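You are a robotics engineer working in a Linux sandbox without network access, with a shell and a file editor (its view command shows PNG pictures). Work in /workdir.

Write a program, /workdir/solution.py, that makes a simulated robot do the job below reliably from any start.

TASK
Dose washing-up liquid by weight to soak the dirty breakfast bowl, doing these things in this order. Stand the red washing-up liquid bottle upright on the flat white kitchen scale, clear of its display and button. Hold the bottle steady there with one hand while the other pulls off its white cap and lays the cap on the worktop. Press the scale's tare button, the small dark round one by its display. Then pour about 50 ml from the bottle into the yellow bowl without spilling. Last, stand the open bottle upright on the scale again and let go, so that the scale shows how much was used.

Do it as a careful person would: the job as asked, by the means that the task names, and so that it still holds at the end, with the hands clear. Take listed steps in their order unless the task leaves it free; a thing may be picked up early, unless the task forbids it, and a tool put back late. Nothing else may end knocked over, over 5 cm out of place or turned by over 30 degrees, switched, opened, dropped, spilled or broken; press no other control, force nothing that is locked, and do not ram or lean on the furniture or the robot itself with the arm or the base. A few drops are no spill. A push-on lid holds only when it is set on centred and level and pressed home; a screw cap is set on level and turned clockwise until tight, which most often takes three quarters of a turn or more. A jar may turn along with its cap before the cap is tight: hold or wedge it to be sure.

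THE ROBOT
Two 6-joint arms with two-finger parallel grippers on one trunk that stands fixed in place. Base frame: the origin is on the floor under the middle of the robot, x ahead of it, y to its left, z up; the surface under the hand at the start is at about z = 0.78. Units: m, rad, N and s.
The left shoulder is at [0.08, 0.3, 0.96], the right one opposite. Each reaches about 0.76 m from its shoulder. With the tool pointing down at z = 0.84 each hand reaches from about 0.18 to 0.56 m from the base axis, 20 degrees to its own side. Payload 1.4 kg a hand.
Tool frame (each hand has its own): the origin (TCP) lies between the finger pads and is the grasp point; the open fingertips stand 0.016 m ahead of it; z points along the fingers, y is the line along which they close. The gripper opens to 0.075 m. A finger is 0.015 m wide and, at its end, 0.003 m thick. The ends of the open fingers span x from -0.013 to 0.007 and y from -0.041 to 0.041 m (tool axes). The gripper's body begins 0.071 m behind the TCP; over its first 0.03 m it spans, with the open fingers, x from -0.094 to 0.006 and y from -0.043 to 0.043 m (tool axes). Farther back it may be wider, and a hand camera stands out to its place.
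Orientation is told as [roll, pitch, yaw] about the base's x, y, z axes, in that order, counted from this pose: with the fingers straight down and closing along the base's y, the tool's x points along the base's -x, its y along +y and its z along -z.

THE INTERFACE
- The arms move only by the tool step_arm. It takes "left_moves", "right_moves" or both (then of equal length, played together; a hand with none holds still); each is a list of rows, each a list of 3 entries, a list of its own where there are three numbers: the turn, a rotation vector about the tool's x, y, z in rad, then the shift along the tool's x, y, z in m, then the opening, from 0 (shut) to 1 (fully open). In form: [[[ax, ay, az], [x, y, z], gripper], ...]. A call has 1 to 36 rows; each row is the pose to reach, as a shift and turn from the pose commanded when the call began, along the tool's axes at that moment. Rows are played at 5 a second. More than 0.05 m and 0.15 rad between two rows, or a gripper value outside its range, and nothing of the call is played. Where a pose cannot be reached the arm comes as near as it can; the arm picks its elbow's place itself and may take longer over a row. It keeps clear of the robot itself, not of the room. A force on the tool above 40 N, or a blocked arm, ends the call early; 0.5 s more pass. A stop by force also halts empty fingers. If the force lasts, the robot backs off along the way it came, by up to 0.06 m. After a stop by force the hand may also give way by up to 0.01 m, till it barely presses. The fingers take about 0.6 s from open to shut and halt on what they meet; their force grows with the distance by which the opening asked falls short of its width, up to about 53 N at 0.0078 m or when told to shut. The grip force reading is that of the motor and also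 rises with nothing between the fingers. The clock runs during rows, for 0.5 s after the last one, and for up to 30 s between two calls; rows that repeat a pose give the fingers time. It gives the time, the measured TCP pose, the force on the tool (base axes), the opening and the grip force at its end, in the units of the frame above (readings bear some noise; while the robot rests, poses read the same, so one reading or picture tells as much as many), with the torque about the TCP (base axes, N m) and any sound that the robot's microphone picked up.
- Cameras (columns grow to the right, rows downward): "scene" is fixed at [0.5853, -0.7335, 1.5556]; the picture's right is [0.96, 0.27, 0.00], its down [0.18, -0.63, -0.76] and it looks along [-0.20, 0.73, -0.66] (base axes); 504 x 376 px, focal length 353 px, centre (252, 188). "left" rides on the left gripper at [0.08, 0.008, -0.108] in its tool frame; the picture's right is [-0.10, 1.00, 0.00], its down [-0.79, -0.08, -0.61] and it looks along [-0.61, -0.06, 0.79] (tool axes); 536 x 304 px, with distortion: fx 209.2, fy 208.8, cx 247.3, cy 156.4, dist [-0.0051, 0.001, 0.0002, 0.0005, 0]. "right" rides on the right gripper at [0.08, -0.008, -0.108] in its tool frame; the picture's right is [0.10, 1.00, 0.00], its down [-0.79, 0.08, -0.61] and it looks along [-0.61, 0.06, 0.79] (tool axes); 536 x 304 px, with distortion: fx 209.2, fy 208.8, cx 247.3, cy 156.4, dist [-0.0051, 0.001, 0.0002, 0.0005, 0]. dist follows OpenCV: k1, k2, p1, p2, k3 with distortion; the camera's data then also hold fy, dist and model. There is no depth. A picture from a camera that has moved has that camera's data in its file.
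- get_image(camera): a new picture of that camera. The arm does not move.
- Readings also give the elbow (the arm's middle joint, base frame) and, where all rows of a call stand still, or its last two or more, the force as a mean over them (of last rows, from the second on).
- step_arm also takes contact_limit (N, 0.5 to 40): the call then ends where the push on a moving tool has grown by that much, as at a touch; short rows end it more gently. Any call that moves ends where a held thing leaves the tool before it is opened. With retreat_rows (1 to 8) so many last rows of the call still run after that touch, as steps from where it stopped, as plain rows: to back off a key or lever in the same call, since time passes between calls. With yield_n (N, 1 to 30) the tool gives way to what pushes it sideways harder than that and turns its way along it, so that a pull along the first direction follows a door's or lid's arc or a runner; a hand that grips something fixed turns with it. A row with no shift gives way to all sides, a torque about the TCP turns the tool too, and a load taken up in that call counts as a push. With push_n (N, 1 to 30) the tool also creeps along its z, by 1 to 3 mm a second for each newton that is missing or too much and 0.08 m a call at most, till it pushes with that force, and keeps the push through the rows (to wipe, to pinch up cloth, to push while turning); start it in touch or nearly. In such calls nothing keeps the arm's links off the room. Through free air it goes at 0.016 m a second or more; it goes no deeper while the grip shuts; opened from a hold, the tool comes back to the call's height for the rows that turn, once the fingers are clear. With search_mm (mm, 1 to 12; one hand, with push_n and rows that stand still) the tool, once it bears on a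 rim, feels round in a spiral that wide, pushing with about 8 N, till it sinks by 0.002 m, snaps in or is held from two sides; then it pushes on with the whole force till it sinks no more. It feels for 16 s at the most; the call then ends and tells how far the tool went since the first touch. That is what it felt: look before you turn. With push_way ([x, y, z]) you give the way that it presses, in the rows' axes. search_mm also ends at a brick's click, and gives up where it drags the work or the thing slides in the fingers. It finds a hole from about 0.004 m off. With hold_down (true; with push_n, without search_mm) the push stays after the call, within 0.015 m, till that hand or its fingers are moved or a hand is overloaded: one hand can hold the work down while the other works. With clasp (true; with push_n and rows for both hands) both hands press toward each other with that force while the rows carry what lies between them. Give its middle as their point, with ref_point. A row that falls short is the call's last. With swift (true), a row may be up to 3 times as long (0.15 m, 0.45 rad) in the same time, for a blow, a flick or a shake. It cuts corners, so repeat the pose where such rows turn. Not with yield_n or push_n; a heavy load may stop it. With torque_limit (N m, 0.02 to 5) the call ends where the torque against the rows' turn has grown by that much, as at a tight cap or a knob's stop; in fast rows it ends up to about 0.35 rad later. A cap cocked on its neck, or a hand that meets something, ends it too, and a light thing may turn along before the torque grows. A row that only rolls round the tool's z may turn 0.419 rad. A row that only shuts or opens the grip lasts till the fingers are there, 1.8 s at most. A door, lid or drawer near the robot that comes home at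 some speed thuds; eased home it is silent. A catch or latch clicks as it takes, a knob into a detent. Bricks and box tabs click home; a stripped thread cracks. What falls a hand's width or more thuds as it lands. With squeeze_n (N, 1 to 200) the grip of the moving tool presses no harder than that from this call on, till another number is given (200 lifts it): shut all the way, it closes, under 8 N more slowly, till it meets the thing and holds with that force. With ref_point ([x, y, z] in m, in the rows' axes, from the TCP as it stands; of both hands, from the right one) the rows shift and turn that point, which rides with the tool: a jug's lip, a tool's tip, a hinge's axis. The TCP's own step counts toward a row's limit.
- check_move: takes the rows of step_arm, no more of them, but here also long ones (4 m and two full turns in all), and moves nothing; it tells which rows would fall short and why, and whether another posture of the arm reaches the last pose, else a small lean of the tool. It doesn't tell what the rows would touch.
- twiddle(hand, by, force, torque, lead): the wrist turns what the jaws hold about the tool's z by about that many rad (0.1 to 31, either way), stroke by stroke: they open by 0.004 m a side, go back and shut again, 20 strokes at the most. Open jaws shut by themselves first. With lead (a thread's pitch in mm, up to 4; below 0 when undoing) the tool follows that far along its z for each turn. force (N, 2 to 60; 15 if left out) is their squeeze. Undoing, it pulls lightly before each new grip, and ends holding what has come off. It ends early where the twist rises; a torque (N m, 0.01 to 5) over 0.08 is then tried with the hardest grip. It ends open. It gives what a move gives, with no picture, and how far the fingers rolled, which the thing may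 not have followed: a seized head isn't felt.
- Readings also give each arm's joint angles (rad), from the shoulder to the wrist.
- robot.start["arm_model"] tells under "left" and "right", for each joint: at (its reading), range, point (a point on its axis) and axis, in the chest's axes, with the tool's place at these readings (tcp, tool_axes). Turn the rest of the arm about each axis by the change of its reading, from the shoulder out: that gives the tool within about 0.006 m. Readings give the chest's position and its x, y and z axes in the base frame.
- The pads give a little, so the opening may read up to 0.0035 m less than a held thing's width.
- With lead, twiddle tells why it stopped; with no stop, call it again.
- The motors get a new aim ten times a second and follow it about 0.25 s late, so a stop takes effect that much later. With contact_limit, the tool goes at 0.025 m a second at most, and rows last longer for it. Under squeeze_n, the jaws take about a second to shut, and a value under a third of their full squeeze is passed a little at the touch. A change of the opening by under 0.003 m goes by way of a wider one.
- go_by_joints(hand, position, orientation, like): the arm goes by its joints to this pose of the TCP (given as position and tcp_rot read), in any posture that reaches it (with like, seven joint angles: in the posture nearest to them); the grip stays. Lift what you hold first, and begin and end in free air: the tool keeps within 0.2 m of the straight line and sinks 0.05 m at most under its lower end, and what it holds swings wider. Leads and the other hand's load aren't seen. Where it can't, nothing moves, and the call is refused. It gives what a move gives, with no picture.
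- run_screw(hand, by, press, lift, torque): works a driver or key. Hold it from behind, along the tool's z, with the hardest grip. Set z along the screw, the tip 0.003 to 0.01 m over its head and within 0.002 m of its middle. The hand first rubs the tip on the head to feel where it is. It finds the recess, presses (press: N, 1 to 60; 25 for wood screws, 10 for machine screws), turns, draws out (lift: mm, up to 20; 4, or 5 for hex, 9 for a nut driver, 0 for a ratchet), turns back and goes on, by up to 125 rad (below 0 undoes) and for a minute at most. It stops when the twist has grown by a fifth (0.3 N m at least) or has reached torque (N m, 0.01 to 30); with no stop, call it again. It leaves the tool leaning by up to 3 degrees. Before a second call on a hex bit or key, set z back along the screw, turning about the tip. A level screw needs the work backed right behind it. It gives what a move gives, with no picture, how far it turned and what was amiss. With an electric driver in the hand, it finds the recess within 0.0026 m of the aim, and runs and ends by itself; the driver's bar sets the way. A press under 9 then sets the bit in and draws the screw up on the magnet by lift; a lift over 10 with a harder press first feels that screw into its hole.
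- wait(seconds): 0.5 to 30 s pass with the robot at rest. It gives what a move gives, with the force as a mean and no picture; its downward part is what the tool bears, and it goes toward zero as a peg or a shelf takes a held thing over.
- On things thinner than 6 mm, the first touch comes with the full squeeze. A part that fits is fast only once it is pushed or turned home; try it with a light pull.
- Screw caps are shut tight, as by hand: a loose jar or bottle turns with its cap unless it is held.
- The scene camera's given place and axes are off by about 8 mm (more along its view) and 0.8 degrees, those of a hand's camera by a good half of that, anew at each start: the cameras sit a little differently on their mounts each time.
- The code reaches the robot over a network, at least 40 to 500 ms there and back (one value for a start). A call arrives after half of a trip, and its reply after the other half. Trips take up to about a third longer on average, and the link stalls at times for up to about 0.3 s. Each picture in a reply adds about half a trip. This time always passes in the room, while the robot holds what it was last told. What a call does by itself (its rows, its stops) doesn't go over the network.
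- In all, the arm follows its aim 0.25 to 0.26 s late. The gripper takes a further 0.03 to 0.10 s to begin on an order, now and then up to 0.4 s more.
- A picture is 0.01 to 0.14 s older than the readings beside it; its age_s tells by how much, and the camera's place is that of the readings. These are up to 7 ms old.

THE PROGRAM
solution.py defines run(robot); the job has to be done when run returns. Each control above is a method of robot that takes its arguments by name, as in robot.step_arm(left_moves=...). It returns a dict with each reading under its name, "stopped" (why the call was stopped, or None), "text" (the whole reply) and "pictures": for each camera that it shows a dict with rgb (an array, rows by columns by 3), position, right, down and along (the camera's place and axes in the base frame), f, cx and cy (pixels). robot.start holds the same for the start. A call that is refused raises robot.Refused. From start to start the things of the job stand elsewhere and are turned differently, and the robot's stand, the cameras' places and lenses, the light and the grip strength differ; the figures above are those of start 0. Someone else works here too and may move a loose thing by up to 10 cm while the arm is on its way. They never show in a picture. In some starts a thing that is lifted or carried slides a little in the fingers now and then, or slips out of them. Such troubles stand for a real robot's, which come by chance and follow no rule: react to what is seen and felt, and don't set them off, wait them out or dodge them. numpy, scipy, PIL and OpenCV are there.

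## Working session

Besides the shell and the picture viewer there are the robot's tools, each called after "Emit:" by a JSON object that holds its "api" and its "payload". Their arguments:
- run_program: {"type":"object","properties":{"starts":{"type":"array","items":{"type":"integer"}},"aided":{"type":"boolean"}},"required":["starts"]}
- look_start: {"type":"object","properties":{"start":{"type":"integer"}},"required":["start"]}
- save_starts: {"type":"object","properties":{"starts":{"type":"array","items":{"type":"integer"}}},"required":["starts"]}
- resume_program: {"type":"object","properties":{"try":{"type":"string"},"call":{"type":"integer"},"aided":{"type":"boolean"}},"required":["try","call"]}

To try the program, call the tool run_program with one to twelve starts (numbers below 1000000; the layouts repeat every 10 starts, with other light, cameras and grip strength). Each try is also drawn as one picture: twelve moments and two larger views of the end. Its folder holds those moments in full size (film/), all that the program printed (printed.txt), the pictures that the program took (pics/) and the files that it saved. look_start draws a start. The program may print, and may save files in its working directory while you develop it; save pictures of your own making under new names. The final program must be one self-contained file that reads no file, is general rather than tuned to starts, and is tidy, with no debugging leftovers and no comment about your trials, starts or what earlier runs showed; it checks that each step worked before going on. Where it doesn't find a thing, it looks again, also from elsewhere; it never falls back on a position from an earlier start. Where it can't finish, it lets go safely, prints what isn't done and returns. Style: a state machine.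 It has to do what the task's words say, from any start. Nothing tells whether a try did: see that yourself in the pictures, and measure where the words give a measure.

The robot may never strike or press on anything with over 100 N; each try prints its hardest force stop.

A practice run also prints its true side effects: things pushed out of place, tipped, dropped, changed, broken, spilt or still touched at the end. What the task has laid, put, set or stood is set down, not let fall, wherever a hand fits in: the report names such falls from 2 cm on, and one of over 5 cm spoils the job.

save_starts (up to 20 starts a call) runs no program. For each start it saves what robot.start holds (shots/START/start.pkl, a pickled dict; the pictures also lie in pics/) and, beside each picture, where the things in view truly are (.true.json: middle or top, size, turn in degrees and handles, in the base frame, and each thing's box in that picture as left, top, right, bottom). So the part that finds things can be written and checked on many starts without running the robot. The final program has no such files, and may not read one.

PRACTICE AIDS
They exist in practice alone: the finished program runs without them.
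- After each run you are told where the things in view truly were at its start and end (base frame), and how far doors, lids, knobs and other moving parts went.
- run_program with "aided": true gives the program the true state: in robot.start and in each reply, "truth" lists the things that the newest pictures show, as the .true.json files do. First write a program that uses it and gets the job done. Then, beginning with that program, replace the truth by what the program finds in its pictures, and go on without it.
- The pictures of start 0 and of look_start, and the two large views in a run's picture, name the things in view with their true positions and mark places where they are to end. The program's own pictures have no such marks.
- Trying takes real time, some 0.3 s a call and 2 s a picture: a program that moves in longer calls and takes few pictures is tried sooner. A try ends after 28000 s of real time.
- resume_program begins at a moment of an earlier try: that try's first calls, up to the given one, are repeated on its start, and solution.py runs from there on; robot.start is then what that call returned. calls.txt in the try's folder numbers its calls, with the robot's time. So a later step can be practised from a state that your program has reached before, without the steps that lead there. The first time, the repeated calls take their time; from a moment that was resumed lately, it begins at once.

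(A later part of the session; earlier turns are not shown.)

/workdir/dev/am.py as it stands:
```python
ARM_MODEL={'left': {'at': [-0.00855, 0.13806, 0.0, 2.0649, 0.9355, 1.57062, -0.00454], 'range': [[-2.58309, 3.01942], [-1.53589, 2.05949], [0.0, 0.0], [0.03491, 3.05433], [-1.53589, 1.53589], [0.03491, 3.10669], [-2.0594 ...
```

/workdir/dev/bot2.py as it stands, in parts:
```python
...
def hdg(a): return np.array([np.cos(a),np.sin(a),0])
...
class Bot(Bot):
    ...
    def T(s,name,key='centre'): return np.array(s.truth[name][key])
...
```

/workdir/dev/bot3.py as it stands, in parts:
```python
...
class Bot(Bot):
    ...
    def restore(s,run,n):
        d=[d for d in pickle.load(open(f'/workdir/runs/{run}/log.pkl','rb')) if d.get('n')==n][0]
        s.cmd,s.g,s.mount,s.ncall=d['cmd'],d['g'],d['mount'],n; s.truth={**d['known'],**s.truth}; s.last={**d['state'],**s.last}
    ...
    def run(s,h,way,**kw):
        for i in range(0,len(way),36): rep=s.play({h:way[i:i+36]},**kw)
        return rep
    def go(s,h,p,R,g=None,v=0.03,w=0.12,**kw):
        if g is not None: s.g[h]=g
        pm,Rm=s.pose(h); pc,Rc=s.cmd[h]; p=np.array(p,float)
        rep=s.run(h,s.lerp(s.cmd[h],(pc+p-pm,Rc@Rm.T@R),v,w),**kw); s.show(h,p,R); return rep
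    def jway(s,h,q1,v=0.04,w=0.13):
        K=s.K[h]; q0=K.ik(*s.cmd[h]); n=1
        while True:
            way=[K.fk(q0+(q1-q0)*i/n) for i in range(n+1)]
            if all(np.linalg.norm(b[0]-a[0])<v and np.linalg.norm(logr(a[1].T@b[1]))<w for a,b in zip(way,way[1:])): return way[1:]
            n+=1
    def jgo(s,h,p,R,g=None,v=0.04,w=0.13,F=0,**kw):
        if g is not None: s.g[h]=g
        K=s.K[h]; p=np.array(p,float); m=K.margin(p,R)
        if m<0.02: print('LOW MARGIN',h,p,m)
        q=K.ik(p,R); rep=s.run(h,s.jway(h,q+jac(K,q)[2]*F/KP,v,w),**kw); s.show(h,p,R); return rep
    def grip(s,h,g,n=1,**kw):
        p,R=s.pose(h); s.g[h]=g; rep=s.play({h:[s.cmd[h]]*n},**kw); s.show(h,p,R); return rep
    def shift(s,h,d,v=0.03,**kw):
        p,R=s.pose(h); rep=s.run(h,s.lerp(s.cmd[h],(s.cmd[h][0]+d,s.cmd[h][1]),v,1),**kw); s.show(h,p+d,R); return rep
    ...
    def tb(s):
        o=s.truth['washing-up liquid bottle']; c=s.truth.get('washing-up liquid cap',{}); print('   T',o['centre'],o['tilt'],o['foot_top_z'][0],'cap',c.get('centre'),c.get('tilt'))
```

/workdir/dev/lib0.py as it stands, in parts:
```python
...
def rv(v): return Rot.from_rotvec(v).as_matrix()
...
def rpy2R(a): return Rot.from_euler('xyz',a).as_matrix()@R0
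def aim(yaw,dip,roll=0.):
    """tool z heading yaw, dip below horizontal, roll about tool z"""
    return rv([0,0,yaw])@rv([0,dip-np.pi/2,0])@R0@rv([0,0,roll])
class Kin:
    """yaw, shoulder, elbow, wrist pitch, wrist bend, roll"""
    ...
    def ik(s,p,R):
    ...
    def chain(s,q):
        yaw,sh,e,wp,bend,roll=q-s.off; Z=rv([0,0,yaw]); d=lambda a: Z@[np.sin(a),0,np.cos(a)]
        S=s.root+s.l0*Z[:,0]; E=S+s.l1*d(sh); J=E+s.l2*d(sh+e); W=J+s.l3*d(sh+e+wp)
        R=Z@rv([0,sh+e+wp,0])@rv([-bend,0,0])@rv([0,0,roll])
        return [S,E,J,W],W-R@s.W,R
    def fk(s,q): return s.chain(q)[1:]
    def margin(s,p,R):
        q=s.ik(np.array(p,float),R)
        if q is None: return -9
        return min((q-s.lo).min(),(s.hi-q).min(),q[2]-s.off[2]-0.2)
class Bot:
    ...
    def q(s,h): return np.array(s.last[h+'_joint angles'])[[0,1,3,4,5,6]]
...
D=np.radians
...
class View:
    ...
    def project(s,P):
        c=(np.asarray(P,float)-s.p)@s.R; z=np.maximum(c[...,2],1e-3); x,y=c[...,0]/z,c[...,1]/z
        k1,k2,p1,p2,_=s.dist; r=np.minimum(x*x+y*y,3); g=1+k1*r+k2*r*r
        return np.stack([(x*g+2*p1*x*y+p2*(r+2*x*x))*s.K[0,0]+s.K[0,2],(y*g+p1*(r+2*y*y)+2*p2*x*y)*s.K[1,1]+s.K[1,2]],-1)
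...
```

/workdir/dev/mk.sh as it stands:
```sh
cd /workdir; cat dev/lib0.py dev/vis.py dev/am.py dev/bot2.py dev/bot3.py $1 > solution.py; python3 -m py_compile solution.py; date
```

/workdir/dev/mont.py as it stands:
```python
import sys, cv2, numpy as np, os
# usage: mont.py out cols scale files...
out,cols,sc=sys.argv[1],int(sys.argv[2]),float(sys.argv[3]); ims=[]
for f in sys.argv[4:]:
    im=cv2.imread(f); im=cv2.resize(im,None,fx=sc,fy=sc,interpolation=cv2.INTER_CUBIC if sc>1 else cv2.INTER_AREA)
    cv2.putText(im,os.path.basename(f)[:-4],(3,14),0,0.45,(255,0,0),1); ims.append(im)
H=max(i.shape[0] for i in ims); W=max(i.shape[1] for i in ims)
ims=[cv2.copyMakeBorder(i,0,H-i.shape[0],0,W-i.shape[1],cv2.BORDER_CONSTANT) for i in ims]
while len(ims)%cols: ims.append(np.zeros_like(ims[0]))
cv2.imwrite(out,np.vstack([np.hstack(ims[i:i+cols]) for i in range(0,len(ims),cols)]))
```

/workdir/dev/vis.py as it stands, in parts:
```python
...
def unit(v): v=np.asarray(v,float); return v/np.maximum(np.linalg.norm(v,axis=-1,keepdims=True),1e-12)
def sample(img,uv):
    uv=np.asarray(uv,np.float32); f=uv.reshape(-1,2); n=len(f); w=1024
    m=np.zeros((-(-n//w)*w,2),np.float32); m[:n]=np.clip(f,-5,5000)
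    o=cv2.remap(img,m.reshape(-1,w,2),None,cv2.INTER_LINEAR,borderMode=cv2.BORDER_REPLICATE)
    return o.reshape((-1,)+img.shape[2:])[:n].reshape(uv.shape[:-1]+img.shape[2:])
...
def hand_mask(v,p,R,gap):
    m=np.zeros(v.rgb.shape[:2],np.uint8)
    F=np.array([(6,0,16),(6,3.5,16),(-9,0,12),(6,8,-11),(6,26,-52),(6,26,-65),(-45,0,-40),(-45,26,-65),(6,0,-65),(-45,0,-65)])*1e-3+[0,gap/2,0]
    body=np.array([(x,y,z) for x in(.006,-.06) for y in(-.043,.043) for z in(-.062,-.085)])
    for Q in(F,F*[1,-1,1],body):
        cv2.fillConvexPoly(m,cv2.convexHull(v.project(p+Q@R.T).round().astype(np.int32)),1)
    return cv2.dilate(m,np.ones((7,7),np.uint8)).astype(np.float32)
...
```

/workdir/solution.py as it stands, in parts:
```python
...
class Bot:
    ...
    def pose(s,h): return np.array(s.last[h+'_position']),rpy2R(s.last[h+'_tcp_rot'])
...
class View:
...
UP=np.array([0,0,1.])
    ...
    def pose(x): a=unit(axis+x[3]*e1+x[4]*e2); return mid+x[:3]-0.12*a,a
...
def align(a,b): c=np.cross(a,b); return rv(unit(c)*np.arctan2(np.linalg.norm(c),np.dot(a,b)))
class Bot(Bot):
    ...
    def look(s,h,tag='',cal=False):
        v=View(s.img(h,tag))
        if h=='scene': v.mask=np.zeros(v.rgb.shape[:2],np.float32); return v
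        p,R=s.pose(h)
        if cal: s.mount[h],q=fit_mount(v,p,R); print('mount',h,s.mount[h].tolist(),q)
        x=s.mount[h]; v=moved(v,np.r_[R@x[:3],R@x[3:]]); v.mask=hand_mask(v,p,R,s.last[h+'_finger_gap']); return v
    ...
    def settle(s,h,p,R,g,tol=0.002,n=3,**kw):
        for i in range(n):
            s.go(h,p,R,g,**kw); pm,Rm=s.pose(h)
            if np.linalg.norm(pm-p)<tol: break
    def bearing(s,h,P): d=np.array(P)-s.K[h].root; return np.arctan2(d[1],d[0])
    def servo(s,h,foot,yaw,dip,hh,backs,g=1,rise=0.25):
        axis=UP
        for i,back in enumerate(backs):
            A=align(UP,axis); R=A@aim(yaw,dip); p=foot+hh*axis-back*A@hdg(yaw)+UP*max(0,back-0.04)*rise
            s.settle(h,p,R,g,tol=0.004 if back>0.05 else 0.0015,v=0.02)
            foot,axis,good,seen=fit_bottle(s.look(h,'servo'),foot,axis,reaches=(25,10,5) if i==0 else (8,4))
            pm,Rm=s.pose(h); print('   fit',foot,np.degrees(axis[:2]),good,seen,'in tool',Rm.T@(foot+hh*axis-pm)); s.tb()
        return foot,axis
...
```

View /workdir/dev/a.png

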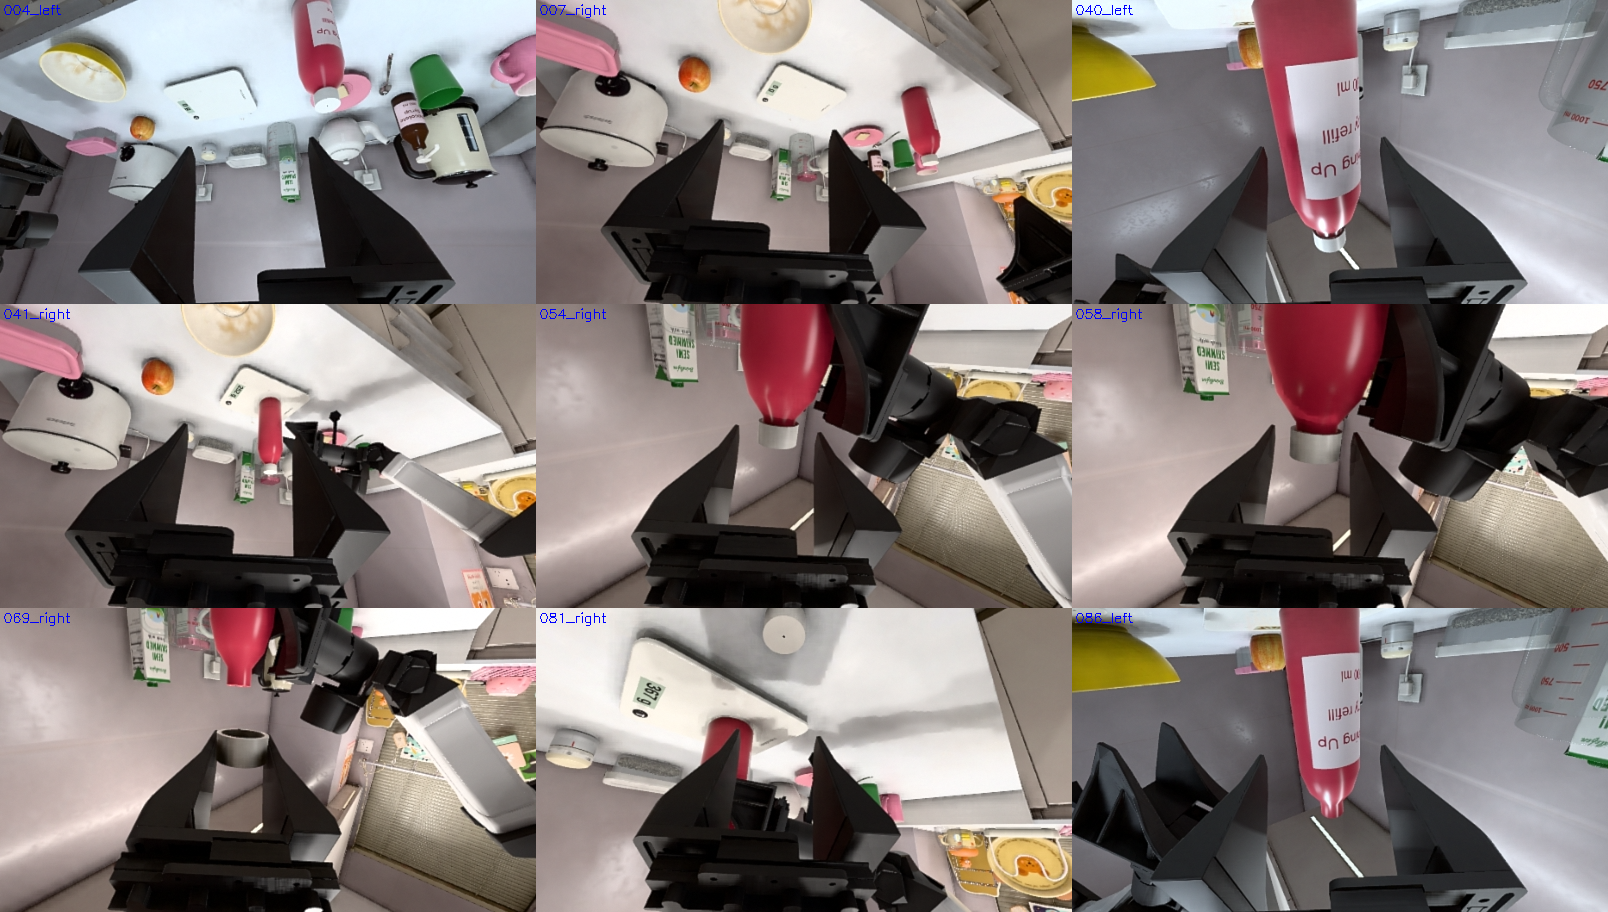

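```bash
cd /workdir
cat > dev/plan.py <<'E'
HAND=np.array([(0,.04,.012,.006),(0,-.04,.012,.006),(-.01,.05,-.05,.018),(-.01,-.05,-.05,.018),(-.085,.055,-.068,.012),(-.085,-.055,-.068,.012),(-.05,.05,-.072,.015),(-.05,-.05,-.072,.015),(-.01,0,-.08,.018),(-.075,0,-.09,.022),(-.044,0,-.11,.035),(-.044,0,-.16,.04),(.08,0,-.11,.02),(.03,0,-.125,.012)])
def arm_spheres(K,q):
    (S,E,J,W),p,R=K.chain(q); n=hdg(q[0]+np.pi/2); m=np.cross(unit(W-J),n)
    P=[np.r_[a+(b-a)*t,0.042] for a,b in((S,E),(E,J)) for t in(.25,.5,.75,1)]+[np.r_[W+0.07*m,0.04]]
    return np.vstack([np.c_[p+HAND[:,:3]@R.T,HAND[:,3]],P])
def gapof(A,B): return (np.linalg.norm(A[:,None,:3]-B[None,:,:3],axis=2)-A[:,None,3]-B[None,:,3]).min()
def bottle_spheres(foot,axis): return np.array([np.r_[foot+h*axis,r] for h,r in((.02,.037),(.06,.034),(.1,.034),(.145,.034),(.195,.017))])
def pour_pose(lip,psi,spin,th,dip,hh):
    """spin 0: gripper level, coming from the left of heading; 90: from above"""
    Rb=rv([0,0,psi])@rv([0,th,0]); R=Rb@aim(spin-np.pi/2,dip)
    return lip-Rb@[0.012,0,0.21-hh],R,lip-Rb@[0.012,0,0.21],Rb[:,2]
E
cat > dev/t6.py <<'E'
for f in 'lib0 vis am bot2 bot3 plan'.split(): exec(open(f'dev/{f}.py').read())
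from scipy.optimize import minimize
K={h:Kin(ARM_MODEL[h],np.array([0,0,.96])) for h in ARM_MODEL}
d=pickle.load(open('shots/4/start.pkl','rb')); v0=View(d['pictures']['left']); p=np.array(d['left_position']); R=rpy2R(d['left_tcp_rot']); v0.p=R.T@(v0.p-p); v0.R=R.T@v0.R
m=hand_mask(v0,np.zeros(3),np.eye(3),0); m[[0,-1]]=1; m[:,[0,-1]]=1; free=cv2.distanceTransform((m<.5).astype(np.uint8),cv2.DIST_L2,3)
bowls=[(.514,-.326),(.335,-.252),(.436,-.183),(.54,-.287),(.488,-.33),(.424,-.259),(.5,-.42),(.33,-.15)]
for bw in bowls:
    C=np.array([*bw,0.80]); be=np.arctan2(bw[1]+.3,bw[0]-.06); print('bowl',bw)
    for spin in (0,20,35,50):
        out=[]
        for dp in (45,60,75,90,105,120,135):
            mm=min(K['right'].margin(*pour_pose(C+[0,0,z],be+D(dp),D(spin),D(th),D(12),0.1)[:2]) for th,z in((0,.28),(45,.22),(80,.11),(90,.095),(105,.095)))
            out.append(round(float(mm),2))
        print('   spin',spin,out)
    lip=C+[0,0,.095]; p,R,foot,ax=pour_pose(lip,be+D(90),D(35),D(90),D(12),.1); obs=np.vstack([arm_spheres(K['right'],K['right'].ik(p,R)),bottle_spheres(foot,ax)])
    ring=np.array([C+[0,0,.048]+0.075*hdg(a) for a in np.arange(12)*np.pi/6])
    def cost(q,show=False):
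        k=K['left']; p,R=k.fk(q); c=p+R@v0.p; dv=c-C; el=np.arcsin(unit(dv)[2]); dist=np.linalg.norm(dv)
        uv=v0.project((ring-p)@R); fr=sample(free,uv)-np.abs(uv-np.clip(uv,0,[535,303])).sum(1).clip(0,300); S=arm_spheres(k,q); g=gapof(S,obs); low=(S[:,2]-S[:,3]).min()
        mg=min((q-k.lo).min(),(k.hi-q).min(),q[2]-.44)
        if show: print('   q',q.round(2),'p',p.round(3),'el %.0f az %.0f dist %.3f free %.0f gap %.3f low %.3f'%(np.degrees(el),np.degrees(np.arctan2(dv[1],dv[0])),dist,fr.min(),g,low))
        return dist+max(0,D(55)-el)*0.5+np.maximum(0,20-fr).mean()*0.01+max(0,.05-g)*10+max(0,.88-low)*10+max(0,.08-mg)*5
    rng=np.random.default_rng(0); best=[]
    Q=rng.uniform([-1.1,0,.5,0,-1,-2],[-.4,1.2,1.5,1.4,1,2],(400,6)); Q=sorted(Q,key=cost)[:3]
    for r in sorted([minimize(cost,q,method='Nelder-Mead',options=dict(maxfev=700)) for q in Q],key=lambda r:r.fun)[:2]: cost(r.x,True)
E
python3 dev/t6.py
```

```text
bowl (0.514, -0.326)
   spin 0 [-0.21, -0.19, -0.2, -0.18, -0.12, -0.04, 0.05]
   spin 20 [0.31, 0.55, 0.35, 0.22, 0.12, 0.01, -0.11]
   spin 35 [0.49, 0.59, 0.48, 0.25, 0.07, -0.1, -0.65]
   spin 50 [0.58, 0.65, 0.61, 0.31, 0.07, -0.65, -9.0]
   q [-0.79  1.07  0.67  0.41 -0.3  -1.67] p [ 0.481 -0.253  0.989] el 55 az 140 dist 0.316 free 20 gap 0.054 low 0.944
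   q [-1.02  0.95  0.85  0.08  0.27  1.56] p [ 0.502 -0.248  1.05 ] el 55 az 99 dist 0.358 free 40 gap 0.050 low 0.956
bowl (0.335, -0.252)
   spin 0 [-1.65, -1.25, -1.45, -1.36, -1.03, -0.75, -0.59]
   spin 20 [0.15, -0.04, -0.13, -0.13, -0.07, -0.08, -0.27]
   spin 35 [0.09, 0.09, 0.09, 0.08, 0.01, -0.2, -0.6]
   spin 50 [0.09, 0.14, 0.29, 0.19, -0.2, -0.61, -0.77]
   q [-0.98  0.86  1.02  1.2  -0.31 -1.89] p [ 0.264 -0.166  0.899] el 63 az 151 dist 0.253 free 20 gap 0.050 low 0.880
   q [-0.86  0.74  1.4   0.81 -0.62 -1.93] p [ 0.278 -0.155  0.896] el 63 az 121 dist 0.258 free 20 gap 0.069 low 0.880
bowl (0.436, -0.183)
   spin 0 [-0.46, -0.42, -0.44, -0.42, -0.34, -0.23, -0.14]
   spin 20 [0.28, 0.35, 0.3, 0.22, 0.11, -0.0, -0.14]
   spin 35 [0.37, 0.37, 0.44, 0.25, 0.06, -0.12, -0.44]
   spin 50 [0.36, 0.43, 0.57, 0.31, 0.06, -0.45, -0.96]
   q [-0.82  0.75  1.15  1.11 -0.15 -1.81] p [ 0.346 -0.106  0.901] el 57 az 165 dist 0.262 free 20 gap 0.050 low 0.880
   q [-0.63  0.72  1.12  0.59 -0.76 -0.89] p [ 0.411 -0.13   1.007] el 55 az 124 dist 0.315 free 20 gap 0.050 low 0.961
bowl (0.54, -0.287)
   spin 0 [-0.12, -0.11, -0.12, -0.1, -0.04, 0.04, 0.12]
   spin 20 [0.33, 0.54, 0.34, 0.22, 0.12, 0.02, -0.1]
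   spin 35 [0.5, 0.65, 0.48, 0.25, 0.07, -0.09, -9.0]
   spin 50 [0.56, 0.75, 0.6, 0.31, 0.07, -9.0, -9.0]
   q [-0.74  1.15  0.59  0.38 -0.2  -1.94] p [ 0.541 -0.235  0.974] el 64 az 145 dist 0.286 free 16 gap 0.050 low 0.922
   q [-0.93  0.99  0.65  0.32  0.19  1.36] p [ 0.537 -0.216  1.05 ] el 55 az 97 dist 0.349 free 31 gap 0.050 low 0.954
bowl (0.488, -0.33)
   spin 0 [-0.31, -0.28, -0.3, -0.27, -0.21, -0.12, -0.03]
   spin 20 [0.3, 0.49, 0.35, 0.22, 0.11, 0.01, -0.12]
   spin 35 [0.49, 0.49, 0.49, 0.25, 0.06, -0.11, -0.51]
   spin 50 [0.48, 0.56, 0.61, 0.31, 0.06, -0.52, -9.0]
   q [-0.79  1.22  0.52  0.35 -0.31 -1.93] p [ 0.5   -0.275  0.971] el 63 az 132 dist 0.283 free 20 gap 0.050 low 0.912
   q [-0.96  0.92  0.85  0.43 -0.19  1.77] p [ 0.461 -0.256  0.994] el 56 az 84 dist 0.320 free 20 gap 0.050 low 0.949
bowl (0.424, -0.259)
   spin 0 [-0.6, -0.55, -0.58, -0.55, -0.45, -0.33, -0.23]
   spin 20 [0.27, 0.24, 0.19, 0.2, 0.1, -0.02, -0.16]
   spin 35 [0.28, 0.28, 0.36, 0.25, 0.05, -0.13, -0.42]
   spin 50 [0.28, 0.35, 0.48, 0.29, 0.05, -0.43, -0.81]
   q [-0.88  0.83  1.05  0.98 -0.24 -1.85] p [ 0.342 -0.169  0.905] el 56 az 151 dist 0.274 free 20 gap 0.064 low 0.880
   q [-0.96  1.05  0.54  1.34 -0.02  1.98] p [ 0.41  -0.14   0.913] el 55 az 69 dist 0.273 free 11 gap 0.058 low 0.887
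bowl (0.5, -0.42)
   spin 0 [-0.2, -0.19, -0.2, -0.18, -0.12, -0.04, 0.05]
   spin 20 [0.31, 0.55, 0.35, 0.22, 0.12, 0.01, -0.11]
   spin 35 [0.49, 0.6, 0.48, 0.25, 0.07, -0.1, -0.67]
   spin 50 [0.59, 0.66, 0.61, 0.31, 0.07, -0.66, -9.0]
   q [-1.05  1.1   0.54  0.28  0.04  1.89] p [ 0.465 -0.312  1.05 ] el 55 az 95 dist 0.389 free 19 gap 0.050 low 0.948
   q [-0.9   1.17  0.52  0.75 -0.29 -1.98] p [ 0.41  -0.278  0.938] el 47 az 135 dist 0.339 free 20 gap 0.082 low 0.903
bowl (0.33, -0.15)
   spin 0 [-1.08, -0.93, -1.03, -0.97, -0.77, -0.58, -0.45]
   spin 20 [0.2, 0.04, -0.03, -0.03, 0.03, -0.05, -0.22]
   spin 35 [0.14, 0.14, 0.18, 0.17, 0.03, -0.17, -0.53]
   spin 50 [0.13, 0.2, 0.34, 0.22, -0.01, -0.55, -0.75]
   q [-0.75  0.73  1.26  1.3  -0.35 -1.34] p [ 0.288 -0.045  0.9  ] el 64 az 130 dist 0.254 free 20 gap 0.061 low 0.880
   q [-0.81  0.59  1.22  0.92 -0.67 -0.26] p [ 0.294 -0.111  0.983] el 54 az 114 dist 0.292 free 20 gap 0.050 low 0.943
```

```bash
cd /workdir && tail -n 2 runs/004_start4/calls.txt runs/005_start14/calls.txt; cat > dev/e5.py <<'E'
def main(b,robot):
    b.restore('005_start14',76)
    T=b.T('kitchen scale tare button')+[0,0,0.002]; yaw=b.bearing('right',T); R=aim(yaw,D(38),D(-60))
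    print('cam side',R[:,0]); tip=np.array([0.005,0,0.016]); p=T-R@tip
    b.jgo('left',[0.38,0.22,1.13],aim(D(-25),D(58)),0)
    b.jgo('right',p+0.09*UP-0.10*hdg(yaw),R,0); b.look('right','tare0')
    b.settle('right',p+0.025*UP,R,0,tol=0.003); b.look('right','tare1')
    for i in range(10):
        z=b.pose('right')[0][2]; b.shift('right',-0.006*UP); print(b.truth['kitchen scale tare button']['now'])
        if i>1 and z-b.pose('right')[0][2]<0.002: break
    b.look('right','tare2'); at=b.pose('right')
    for F in (3,4.5):
        b.jgo('right',*at,F=-F,v=0.015); print(F,b.truth['kitchen scale tare button']['now']); b.look('right','tare3')
    b.jgo('right',*at,v=0.02); b.jgo('right',p+0.04*UP-0.01*hdg(yaw),R,0); b.look('right','tare4')
    b.jgo('right',p+0.09*UP-0.10*hdg(yaw),R,0); b.look('right','tare5')
    foot=b.T('washing-up liquid bottle')-[0,0,0.105]; yaw=b.bearing('right',foot); dip=D(14); hh=0.105
    b.jgo('right',foot+[0,0,0.17]-0.08*hdg(yaw),aim(yaw,dip),1)
    foot,axis=b.servo('right',foot,yaw,dip,hh,[0.07,0.045])
    axis=unit(axis-hdg(yaw)*(axis@hdg(yaw))); R=align(UP,axis)@aim(yaw,dip); p=foot+hh*axis
    b.settle('right',p,R,1); b.grip('right',0); b.tb(); p,R=b.pose('right'); b.look('right','held')
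    b.jgo('right',p+0.085*UP,R,F=2.3,v=0.015); b.tb()
    C=b.T('breakfast bowl'); C[2]=0.8; psi=b.bearing('right',C)+D(75)
    PP=lambda th: pour_pose(C+UP*np.interp(th,[0,45,60,80,90],[.29,.235,.18,.11,.095]),psi,D(35),D(th),dip,hh)[:2]
    for th in (0,30,60): b.jgo('right',*PP(th),F=2.3); b.tb()
    b.run('left',b.jway('left',np.array([-0.63,0.62,1.22,0.59,-0.76,-0.89]))); b.look('left','pour'); b.look('scene'); b.look('right')
    print('RESUME AT',b.ncall-1)
    for th in (75,80,83,86,89,92,95):
        b.go('right',*PP(th),w=0.06); print('tilt',th); b.tb(); b.look('left','pour')
    b.look('scene'); b.look('right'); print(b.truth['washing-up liquid bottle'],b.truth['breakfast bowl'])
    b.go('right',*PP(60)); b.look('left'); print(b.truth.keys())
E
sed -i 's#dev/bot3.py#dev/bot3.py dev/plan.py#' dev/mk.sh; sh dev/mk.sh dev/e5.py; python3 -c "
exec(open('solution.py').read()); print(aim(D(20),D(38),D(-60))[:,0])"
```

```text
==> runs/004_start4/calls.txt <==
77 71.3 s get_image
78 71.5 s get_image

==> runs/005_start14/calls.txt <==
74 76.2 s get_image
75 76.4 s get_image
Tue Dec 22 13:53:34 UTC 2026
[ 0.0069 -0.9191 -0.394 ]
```

```bash
cd /workdir && sed -i 's/D(38),D(-60))/D(38),D(60))/' dev/e5.py && sh dev/mk.sh dev/e5.py; python3 -c "
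exec(open('solution.py').read()); K=Kin(ARM_MODEL['right'],np.array([0,0,.96])); R=aim(D(19.4),D(38),D(60)); p=np.array([.695,-.076,.801])-R@[.005,0,.016]; print(K.margin(p,R),K.margin(p+.04*UP,R))"
```

```text
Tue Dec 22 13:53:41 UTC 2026
0.6673476108189671 0.6368417104270616
```

Emit:
{"api": "resume_program", "payload": {"try": "runs/005_start14", "call": 75, "aided": true}}

```text
start 14: the program crashed; ended at 77 s after 0 calls; force stops 0; side effects: none; picture: runs/006_start14/film.png
truly, at the start (base frame, m): washing-up liquid bottle middle [0.476, 0.284, 0.885], turned -67.0 degrees; kitchen scale pan top [0.64, 0.028, 0.798], turned 0.0 degrees; kitchen scale tare button middle [0.695, -0.076, 0.799], slid to -0.0 (shut 0.0, open 0.002); breakfast bowl middle [0.436, -0.183, 0.814], turned 100.0 degrees; washing-up liquid cap middle [0.476, 0.284, 0.985], turned -67.0 degrees; apple middle [0.68, -0.27, 0.813], turned -90.0 degrees; lid middle [0.695, -0.51, 0.839], turned -90.0 degrees; food box middle [0.695, -0.51, 0.81], turned -90.0 degrees; top pan unit pan drawer middle [0.679, -0.42, 0.668], slid to 0.0 (shut 0.0, open 0.595); kitchen scale middle [0.64, 0.01, 0.789], turned 0.0 degrees; rice cooker heat dial middle [0.783, -0.45, 0.832], turned to 210.0 degrees (shut 210.0, open 0.0); tea bag middle [0.72, 0.345, 0.791]; saucer middle [0.72, 0.345, 0.79], turned -90.0 degrees
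truly, at the end (base frame, m): washing-up liquid bottle middle [0.637, 0.033, 0.903], turned -113.0 degrees; kitchen scale pan top [0.64, 0.028, 0.798], turned 0.0 degrees; kitchen scale tare button middle [0.695, -0.076, 0.799], slid to -0.0 (shut 0.0, open 0.002); breakfast bowl middle [0.436, -0.183, 0.814], turned 100.0 degrees; washing-up liquid cap middle [0.474, -0.01, 0.789], turned -129.0 degrees; kitchen scale middle [0.64, 0.01, 0.789], turned 0.0 degrees; tea bag middle [0.72, 0.345, 0.791]; saucer middle [0.72, 0.345, 0.79], turned -90.0 degrees; measuring jug middle [0.88, 0.15, 0.852], turned -60.0 degrees; apple middle [0.68, -0.27, 0.813], turned -90.0 degrees; teapot lid middle [0.907, 0.357, 0.909], turned -65.0 degrees; teapot middle [0.905, 0.36, 0.839], turned -65.0 degrees; plastic cup middle [0.69, 0.53, 0.83], turned -90.0 degrees; dial middle [0.92, -0.15, 0.828], turned to 0.0 degrees (shut 0.0, open 355.0); lid middle [1.0, -0.01, 0.839], turned -90.0 degrees; kitchen timer middle [0.92, -0.15, 0.797], turned -90.0 degrees
truly, parts that move: kitchen scale tare button slides from 0 (shut) to 2 (open) mm: -0 at the start, -0 to -0 on the way, -0 at the end; top pan unit pan drawer slides from 0 (shut) to 595 (open) mm: 0 at the start, 0 to 0 on the way, 0 at the end; rice cooker heat dial turns from 210 (shut) to 0 (open) degrees: 210 at the start, 210 to 210 on the way, 210 at the end; top cutlery unit drawer slides from 0 (shut) to 595 (open) mm: 0 at the start, 0 to 0 on the way, 0 at the end; dial turns from 0 (shut) to 355 (open) degrees: 0 at the start, 0 to 0 on the way, 0 at the end; crockery cupboard door turns from 0 (shut) to 90 (open) degrees: 0 at the start, 0 to 0 on the way, 0 at the end
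start keys ['stopped', 'text', 'time_s', 'chest position', 'chest axes', 'taken', 'truth', 'pictures', 'arm_model']
Traceback (most recent call last):
  File "solution.py", line 87, in run
    try: main(b,robot)
         ~~~~^^^^^^^^^
  File "solution.py", line 292, in main
    b.restore('005_start14',76)
    ~~~~~~~~~^^^^^^^^^^^^^^^^^^
  File "solution.py", line 235, in restore
    d=[d for d in pickle.load(open(f'/workdir/runs/{run}/log.pkl','rb')) if d.get('n')==n][0]
      ~~~~~~~~~~~~~~~~~~~~~~~~~~~~~~~~~~~~~~~~~~~~~~~~~~~~~~~~~~~~~~~~~~~~~~~~~~~~~~~~~~~~^^^
IndexError: list index out of range
```

```bash
cd /workdir && sed -i "s/'005_start14',76/'005_start14',75/; s/b.ncall-1/b.ncall/" dev/e5.py && sh dev/mk.sh dev/e5.py
```

```text
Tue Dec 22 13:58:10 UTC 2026
```

Emit:
{"api": "resume_program", "payload": {"try": "runs/005_start14", "call": 75, "aided": true}}

```text
start 14: the program ran to its end; ended at 128 s after 57 calls; force stops 0; side effects: washing up liquid tipped; washing up liquid is still touched; picture: runs/007_start14/film.png
truly, at the start (base frame, m): washing-up liquid bottle middle [0.476, 0.284, 0.885], turned -67.0 degrees; kitchen scale pan top [0.64, 0.028, 0.798], turned 0.0 degrees; kitchen scale tare button middle [0.695, -0.076, 0.799], slid to -0.0 (shut 0.0, open 0.002); breakfast bowl middle [0.436, -0.183, 0.814], turned 100.0 degrees; washing-up liquid cap middle [0.476, 0.284, 0.985], turned -67.0 degrees; apple middle [0.68, -0.27, 0.813], turned -90.0 degrees; lid middle [0.695, -0.51, 0.839], turned -90.0 degrees; food box middle [0.695, -0.51, 0.81], turned -90.0 degrees; top pan unit pan drawer middle [0.679, -0.42, 0.668], slid to 0.0 (shut 0.0, open 0.595); kitchen scale middle [0.64, 0.01, 0.789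], turned 0.0 degrees; rice cooker heat dial middle [0.783, -0.45, 0.832], turned to 210.0 degrees (shut 210.0, open 0.0); tea bag middle [0.72, 0.345, 0.791]; saucer middle [0.72, 0.345, 0.79], turned -90.0 degrees
truly, at the end (base frame, m): washing-up liquid bottle middle [0.438, -0.277, 0.932], turned -121.0 degrees; kitchen scale pan top [0.64, 0.028, 0.798], turned 0.0 degrees; kitchen scale tare button middle [0.695, -0.076, 0.799], slid to -0.0 (shut 0.0, open 0.002); breakfast bowl middle [0.436, -0.183, 0.814], turned 100.0 degrees; washing-up liquid cap middle [0.474, -0.01, 0.789], turned -129.0 degrees; apple middle [0.68, -0.27, 0.813], turned -90.0 degrees; kitchen scale middle [0.64, 0.01, 0.789], turned 0.0 degrees; lid middle [0.695, -0.51, 0.839], turned -90.0 degrees; food box middle [0.695, -0.51, 0.81], turned -90.0 degrees; rice cooker heat dial middle [0.783, -0.45, 0.832], turned to 210.0 degrees (shut 210.0, open 0.0)
truly, parts that move: kitchen scale tare button slides from 0 (shut) to 2 (open) mm: -0 at the start, -0 to 2 on the way, -0 at the end; top pan unit pan drawer slides from 0 (shut) to 595 (open) mm: 0 at the start, 0 to 0 on the way, 0 at the end; rice cooker heat dial turns from 210 (shut) to 0 (open) degrees: 210 at the start, 210 to 210 on the way, 210 at the end; dial turns from 0 (shut) to 355 (open) degrees: 0 at the start, 0 to 0 on the way, 0 at the end
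-0.245, 0.961] 29 0.849 cap [0.474, -0.01, 0.789] 0
#110 t=114.3 r [0.4397 -0.2799 0.9420] err [-0.2 -0.0 4.1] 0.9d off [ 6 2 -2 -59 -19 -16 ] F [ 0.0 -1.8 1.3 ] gap 0.0646
   T [0.44, -0.281, 0.94] 58 0.849 cap [0.474, -0.01, 0.789] 0
RESUME AT 114
#115 t=119.1 r [0.4407 -0.2865 0.9117] err [0.5 0.9 -0.2] 0.3d off [ 4 4 -2 -65 -26 -21 ] F [ -0.1 -1.3 -0.1 ] gap 0.0646
tilt 75
   T [0.443, -0.288, 0.91] 74 0.841 cap [0.474, -0.01, 0.789] 0
#117 t=120.4 r [0.4418 -0.2897 0.9032] err [1.6 -1.3 -0.4] 0.1d off [ 9 1 -2 -60 -32 -18 ] F [ -0.6 -1.4 -0.4 ] gap 0.0646
tilt 80
   T [0.444, -0.291, 0.901] 79 0.84 cap [0.474, -0.01, 0.789] 0
#119 t=121.4 r [0.4404 -0.2880 0.9046] err [0.2 0.6 -0.0] 0.4d off [ 6 -1 -7 -47 -29 -22 ] F [ 0.6 -1.0 0.1 ] gap 0.0646
tilt 83
   T [0.443, -0.29, 0.902] 82 0.847 cap [0.474, -0.01, 0.789] 0
#121 t=122.5 r [0.4394 -0.2887 0.9046] err [-0.8 -0.2 -1.0] 0.3d off [ 3 -3 -13 -39 -24 -21 ] F [ -1.2 -0.6 0.0 ] gap 0.0646
tilt 86
   T [0.442, -0.291, 0.902] 85 0.852 cap [0.474, -0.01, 0.789] 0
#123 t=123.5 r [0.4386 -0.2884 0.9044] err [-1.6 -0.3 -2.3] 0.6d off [ 4 -1 -17 -48 -31 -23 ] F [ -3.4 -2.1 -2.6 ] gap 0.0646
tilt 89
   T [0.441, -0.291, 0.902] 88 0.857 cap [0.474, -0.01, 0.789] 0
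#125 t=124.5 r [0.4407 -0.2879 0.9096] err [0.5 -0.5 -1.1] 0.8d off [ 4 -5 -17 -50 -31 -14 ] F [ -1.7 -3.5 -4.2 ] gap 0.0646
tilt 92
   T [0.443, -0.29, 0.907] 92 0.862 cap [0.474, -0.01, 0.789] 0
#127 t=125.5 r [0.4416 -0.2869 0.9171] err [1.5 -0.4 1.0] 0.6d off [ 5 -7 -19 -35 -29 -12 ] F [ -0.8 -0.9 -2.7 ] gap 0.0646
tilt 95
   T [0.444, -0.289, 0.915] 94 0.865 cap [0.474, -0.01, 0.789] 0
{'name': 'washing-up liquid bottle', 'centre': [0.445, -0.289, 0.915], 'size': [0.066, 0.064, 0.21], 'yaw': 172.0, 'tilt': 94, 'foot_top_z': [0.865, 0.965]} {'name': 'breakfast bowl', 'centre': [0.436, -0.183, 0.814], 'size': [0.15, 0.148, 0.068], 'yaw': 100.0, 'tilt': 0, 'foot_top_z': [0.78, 0.848]}
#131 t=128.1 r [0.4371 -0.2785 0.9341] err [-2.8 1.4 -3.8] 0.7d off [ -1 -15 -24 -25 -7 -7 ] F [ 3.5 2.0 -3.1 ] gap 0.0646
dict_keys(['washing-up liquid bottle', 'kitchen scale pan', 'kitchen scale tare button', 'breakfast bowl', 'washing-up liquid cap', 'apple', 'lid', 'food box', 'top pan unit pan drawer', 'kitchen scale', 'rice cooker heat dial', 'tea bag', 'saucer', 'plastic cup', 'teaspoon', 'syrup pump', 'chocolate syrup bottle', 'measuring jug', 'teapot', 'teapot lid', 'dial', 'kitchen timer', 'rice tub', 'milk carton', 'crockery cupboard door', 'rice cooker'])
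```

```bash
cd /workdir; sed 's/ cap \[.*//; s/  */ /g' runs/007_start14/printed.txt | head -46 | tail -43 | cut -c1-150; P=runs/007_start14/pics; ls $P/*.png | xargs -n1 basename | tr '\n' ' '; python3 dev/mont.py dev/a.png 3 1 $(ls $P/*right.png | sed -n '1,6p'); python3 dev/mont.py dev/b.png 3 1 $(ls $P/*.png | tail -9)
```

```text
#77 t=82.8 r [0.5927 -0.1174 0.8957] err [1.0 -0.4 -7.1] 0.9d off [ -1 -18 10 -5 5 8 ] F [ 6.7 0.9 -0.4 ] gap 0.0001
#79 t=84.4 r [0.6845 -0.0850 0.8495] err [-1.5 -1.2 11.7] 1.4d off [ 2 16 -19 14 -2 9 ] F [ -11.5 -3.7 0.8 ] gap 0.0001
#80 t=85.4 r [0.6858 -0.0835 0.8382] err [-0.2 0.3 0.4] 0.3d off [ 2 18 -23 16 -4 5 ] F [ -10.8 -3.5 2.8 ] gap 0.0001
#82 t=86.4 r [0.6861 -0.0834 0.8334] err [0.3 0.1 1.2] 0.2d off [ 2 18 -15 5 -3 4 ] F [ -7.8 -2.7 2.0 ] gap 0.0001
-0.0
#83 t=87.2 r [0.6864 -0.0838 0.8276] err [0.3 -0.4 0.2] 0.1d off [ 3 17 -10 -1 -3 4 ] F [ 4.1 1.7 1.2 ] gap 0.0001
-0.0
#84 t=88.1 r [0.6869 -0.0825 0.8236] err [0.5 1.3 2.0] 0.2d off [ 1 18 -6 -4 -1 4 ] F [ -9.3 -3.1 2.1 ] gap 0.0001
-0.0
#85 t=88.9 r [0.6869 -0.0825 0.8163] err [0.0 0.0 -1.3] 0.1d off [ 1 15 -4 -4 -2 5 ] F [ -1.2 -0.6 0.7 ] gap 0.0001
-0.0
#86 t=89.8 r [0.6888 -0.0826 0.8152] err [1.9 -0.1 4.9] 0.7d off [ 2 21 -4 1 -4 4 ] F [ -1.4 -0.4 2.4 ] gap 0.0001
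-0.0
 !! heard: click
#88 t=91.0 r [0.6879 -0.0846 0.8126] err [-0.9 -2.0 -2.6] 0.5d off [ 2 22 14 46 -9 -7 ] F [ -2.8 -0.2 2.9 ] gap 0.0001
3 0.0019
#90 t=92.2 r [0.6871 -0.0835 0.8115] err [-1.7 -0.9 -3.7] 0.4d off [ 0 35 15 80 -11 -11 ] F [ -1.8 -0.7 3.0 ] gap 0.0001
4.5 0.002
#92 t=93.7 r [0.6898 -0.0817 0.8156] err [1.0 0.9 0.4] 0.5d off [ -1 -1 -2 12 0 -2 ] F [ -3.6 -1.6 -0.2 ] gap 0.0001
#93 t=94.6 r [0.6767 -0.0856 0.8468] err [0.1 1.5 -6.0] 0.3d off [ -2 -14 3 8 -2 -5 ] F [ -1.1 -0.7 -1.2 ] gap 0.0001
#95 t=96.0 r [0.5905 -0.1140 0.8956] err [-1.2 3.0 -7.2] 0.7d off [ -8 -14 -1 4 10 -5 ] F [ 6.6 2.4 -1.2 ] gap 0.0001
#97 t=98.9 r [0.5679 -0.0075 0.9611] err [0.2 -0.5 -6.9] 1.1d off [ 2 -11 6 -14 -4 -2 ] F [ 3.0 1.1 0.8 ] gap 0.0749
#98 t=100.1 r [0.5766 -0.0014 0.9248] err [0.2 0.6 14.3] 1.2d off [ 2 16 8 -23 -6 -4 ] F [ -1.4 -1.7 2.4 ] gap 0.0749
#99 t=101.0 r [0.5761 -0.0018 0.9107] err [-0.3 0.2 0.2] 0.4d off [ 2 16 1 -10 -6 -1 ] F [ 1.9 0.3 1.4 ] gap 0.0749
 fit [0.6352 0.036 0.8039] [ 1.7856 -0.0928] 74 84 in tool [-0.0154 0.0013 0.0712]
 T [0.637, 0.033, 0.903] 0 0.798
#101 t=102.2 r [0.5985 0.0114 0.9101] err [-1.0 -2.0 -1.2] 0.3d off [ 2 17 -12 4 -3 3 ] F [ -6.8 -4.6 2.3 ] gap 0.0749
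#102 t=103.1 r [0.6004 0.0127 0.9110] err [0.9 -0.7 -0.3] 0.4d off [ 3 15 -13 12 0 7 ] F [ -6.1 -4.3 1.1 ] gap 0.0749
 fit [0.6354 0.0376 0.8038] [ 1.4017 -0.4105] 75 82 in tool [-0.0096 0.0023 0.0436]
 T [0.637, 0.033, 0.903] 0 0.798
#104 t=104.3 r [0.6358 0.0353 0.9091] err [-0.5 -0.6 0.3] 0.3d off [ 3 19 -16 6 2 5 ] F [ -7.8 -4.6 0.9 ] gap 0.0749
#105 t=105.9 r [0.6356 0.0359 0.9085] err [-0.2 0.6 -0.6] 0.2d off [ 1 17 -15 7 4 8 ] F [ -5.2 -3.3 1.9 ] gap 0.0646
 T [0.638, 0.032, 0.903] 0 0.798
#107 t=108.6 r [0.6345 0.0333 0.9770] err [-1.1 -2.6 -16.5] 1.2d off [ 3 -31 -40 -33 -3 2 ] F [ -0.2 -0.7 -5.4 ] gap 0.0646
 T [0.635, 0.031, 0.969] 1 0.863
#108 t=111.0 r [0.4388 -0.1943 0.9835] err [2.3 0.7 -1.5] 0.9d off [ -7 -21 3 -63 20 -2 ] F [ 4.6 1.4 -1.8 ] gap 0.0646
 T [0.437, -0.193, 0.983] 0 0.878
#109 t=112.6 r [0.4360 -0.2454 0.9618] err [-2.5 0.4 -6.6] 1.2d off [ 4 -18 -25 -36 -8 -13 ] F [ -2.0 0.4 -5.7 ] gap 0.0646
 T [0.435, -0.245, 0.961] 29 0.849
#110 t=114.3 r [0.4397 -0.2799 0.9420] err [-0.2 -0.0 4.1] 0.9d off [ 6 2 -2 -59 -19 -16 ] F [ 0.0 -1.8 1.3 ] gap 0.0646
 T [0.44, -0.281, 0.94] 58 0.849
RESUME AT 114
#115 t=119.1 r [0.4407 -0.2865 0.9117] err [0.5 0.9 -0.2] 0.3d off [ 4 4 -2 -65 -26 -21 ] F [ -0.1 -1.3 -0.1 ] gap 0.0646
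089_scene.png 093_right.png 096_right.png 103_right.png 105_right.png 107_right.png 111_right.png 113_right.png 118_right.png 121_right.png 125_right.png 133_left.png 134_scene.png 135_right.png 137_left.png 139_left.png 141_left.png 143_left.png 146_left.png 148_left.png 150_left.png 151_scene.png 152_right.png 154_left.png 
```

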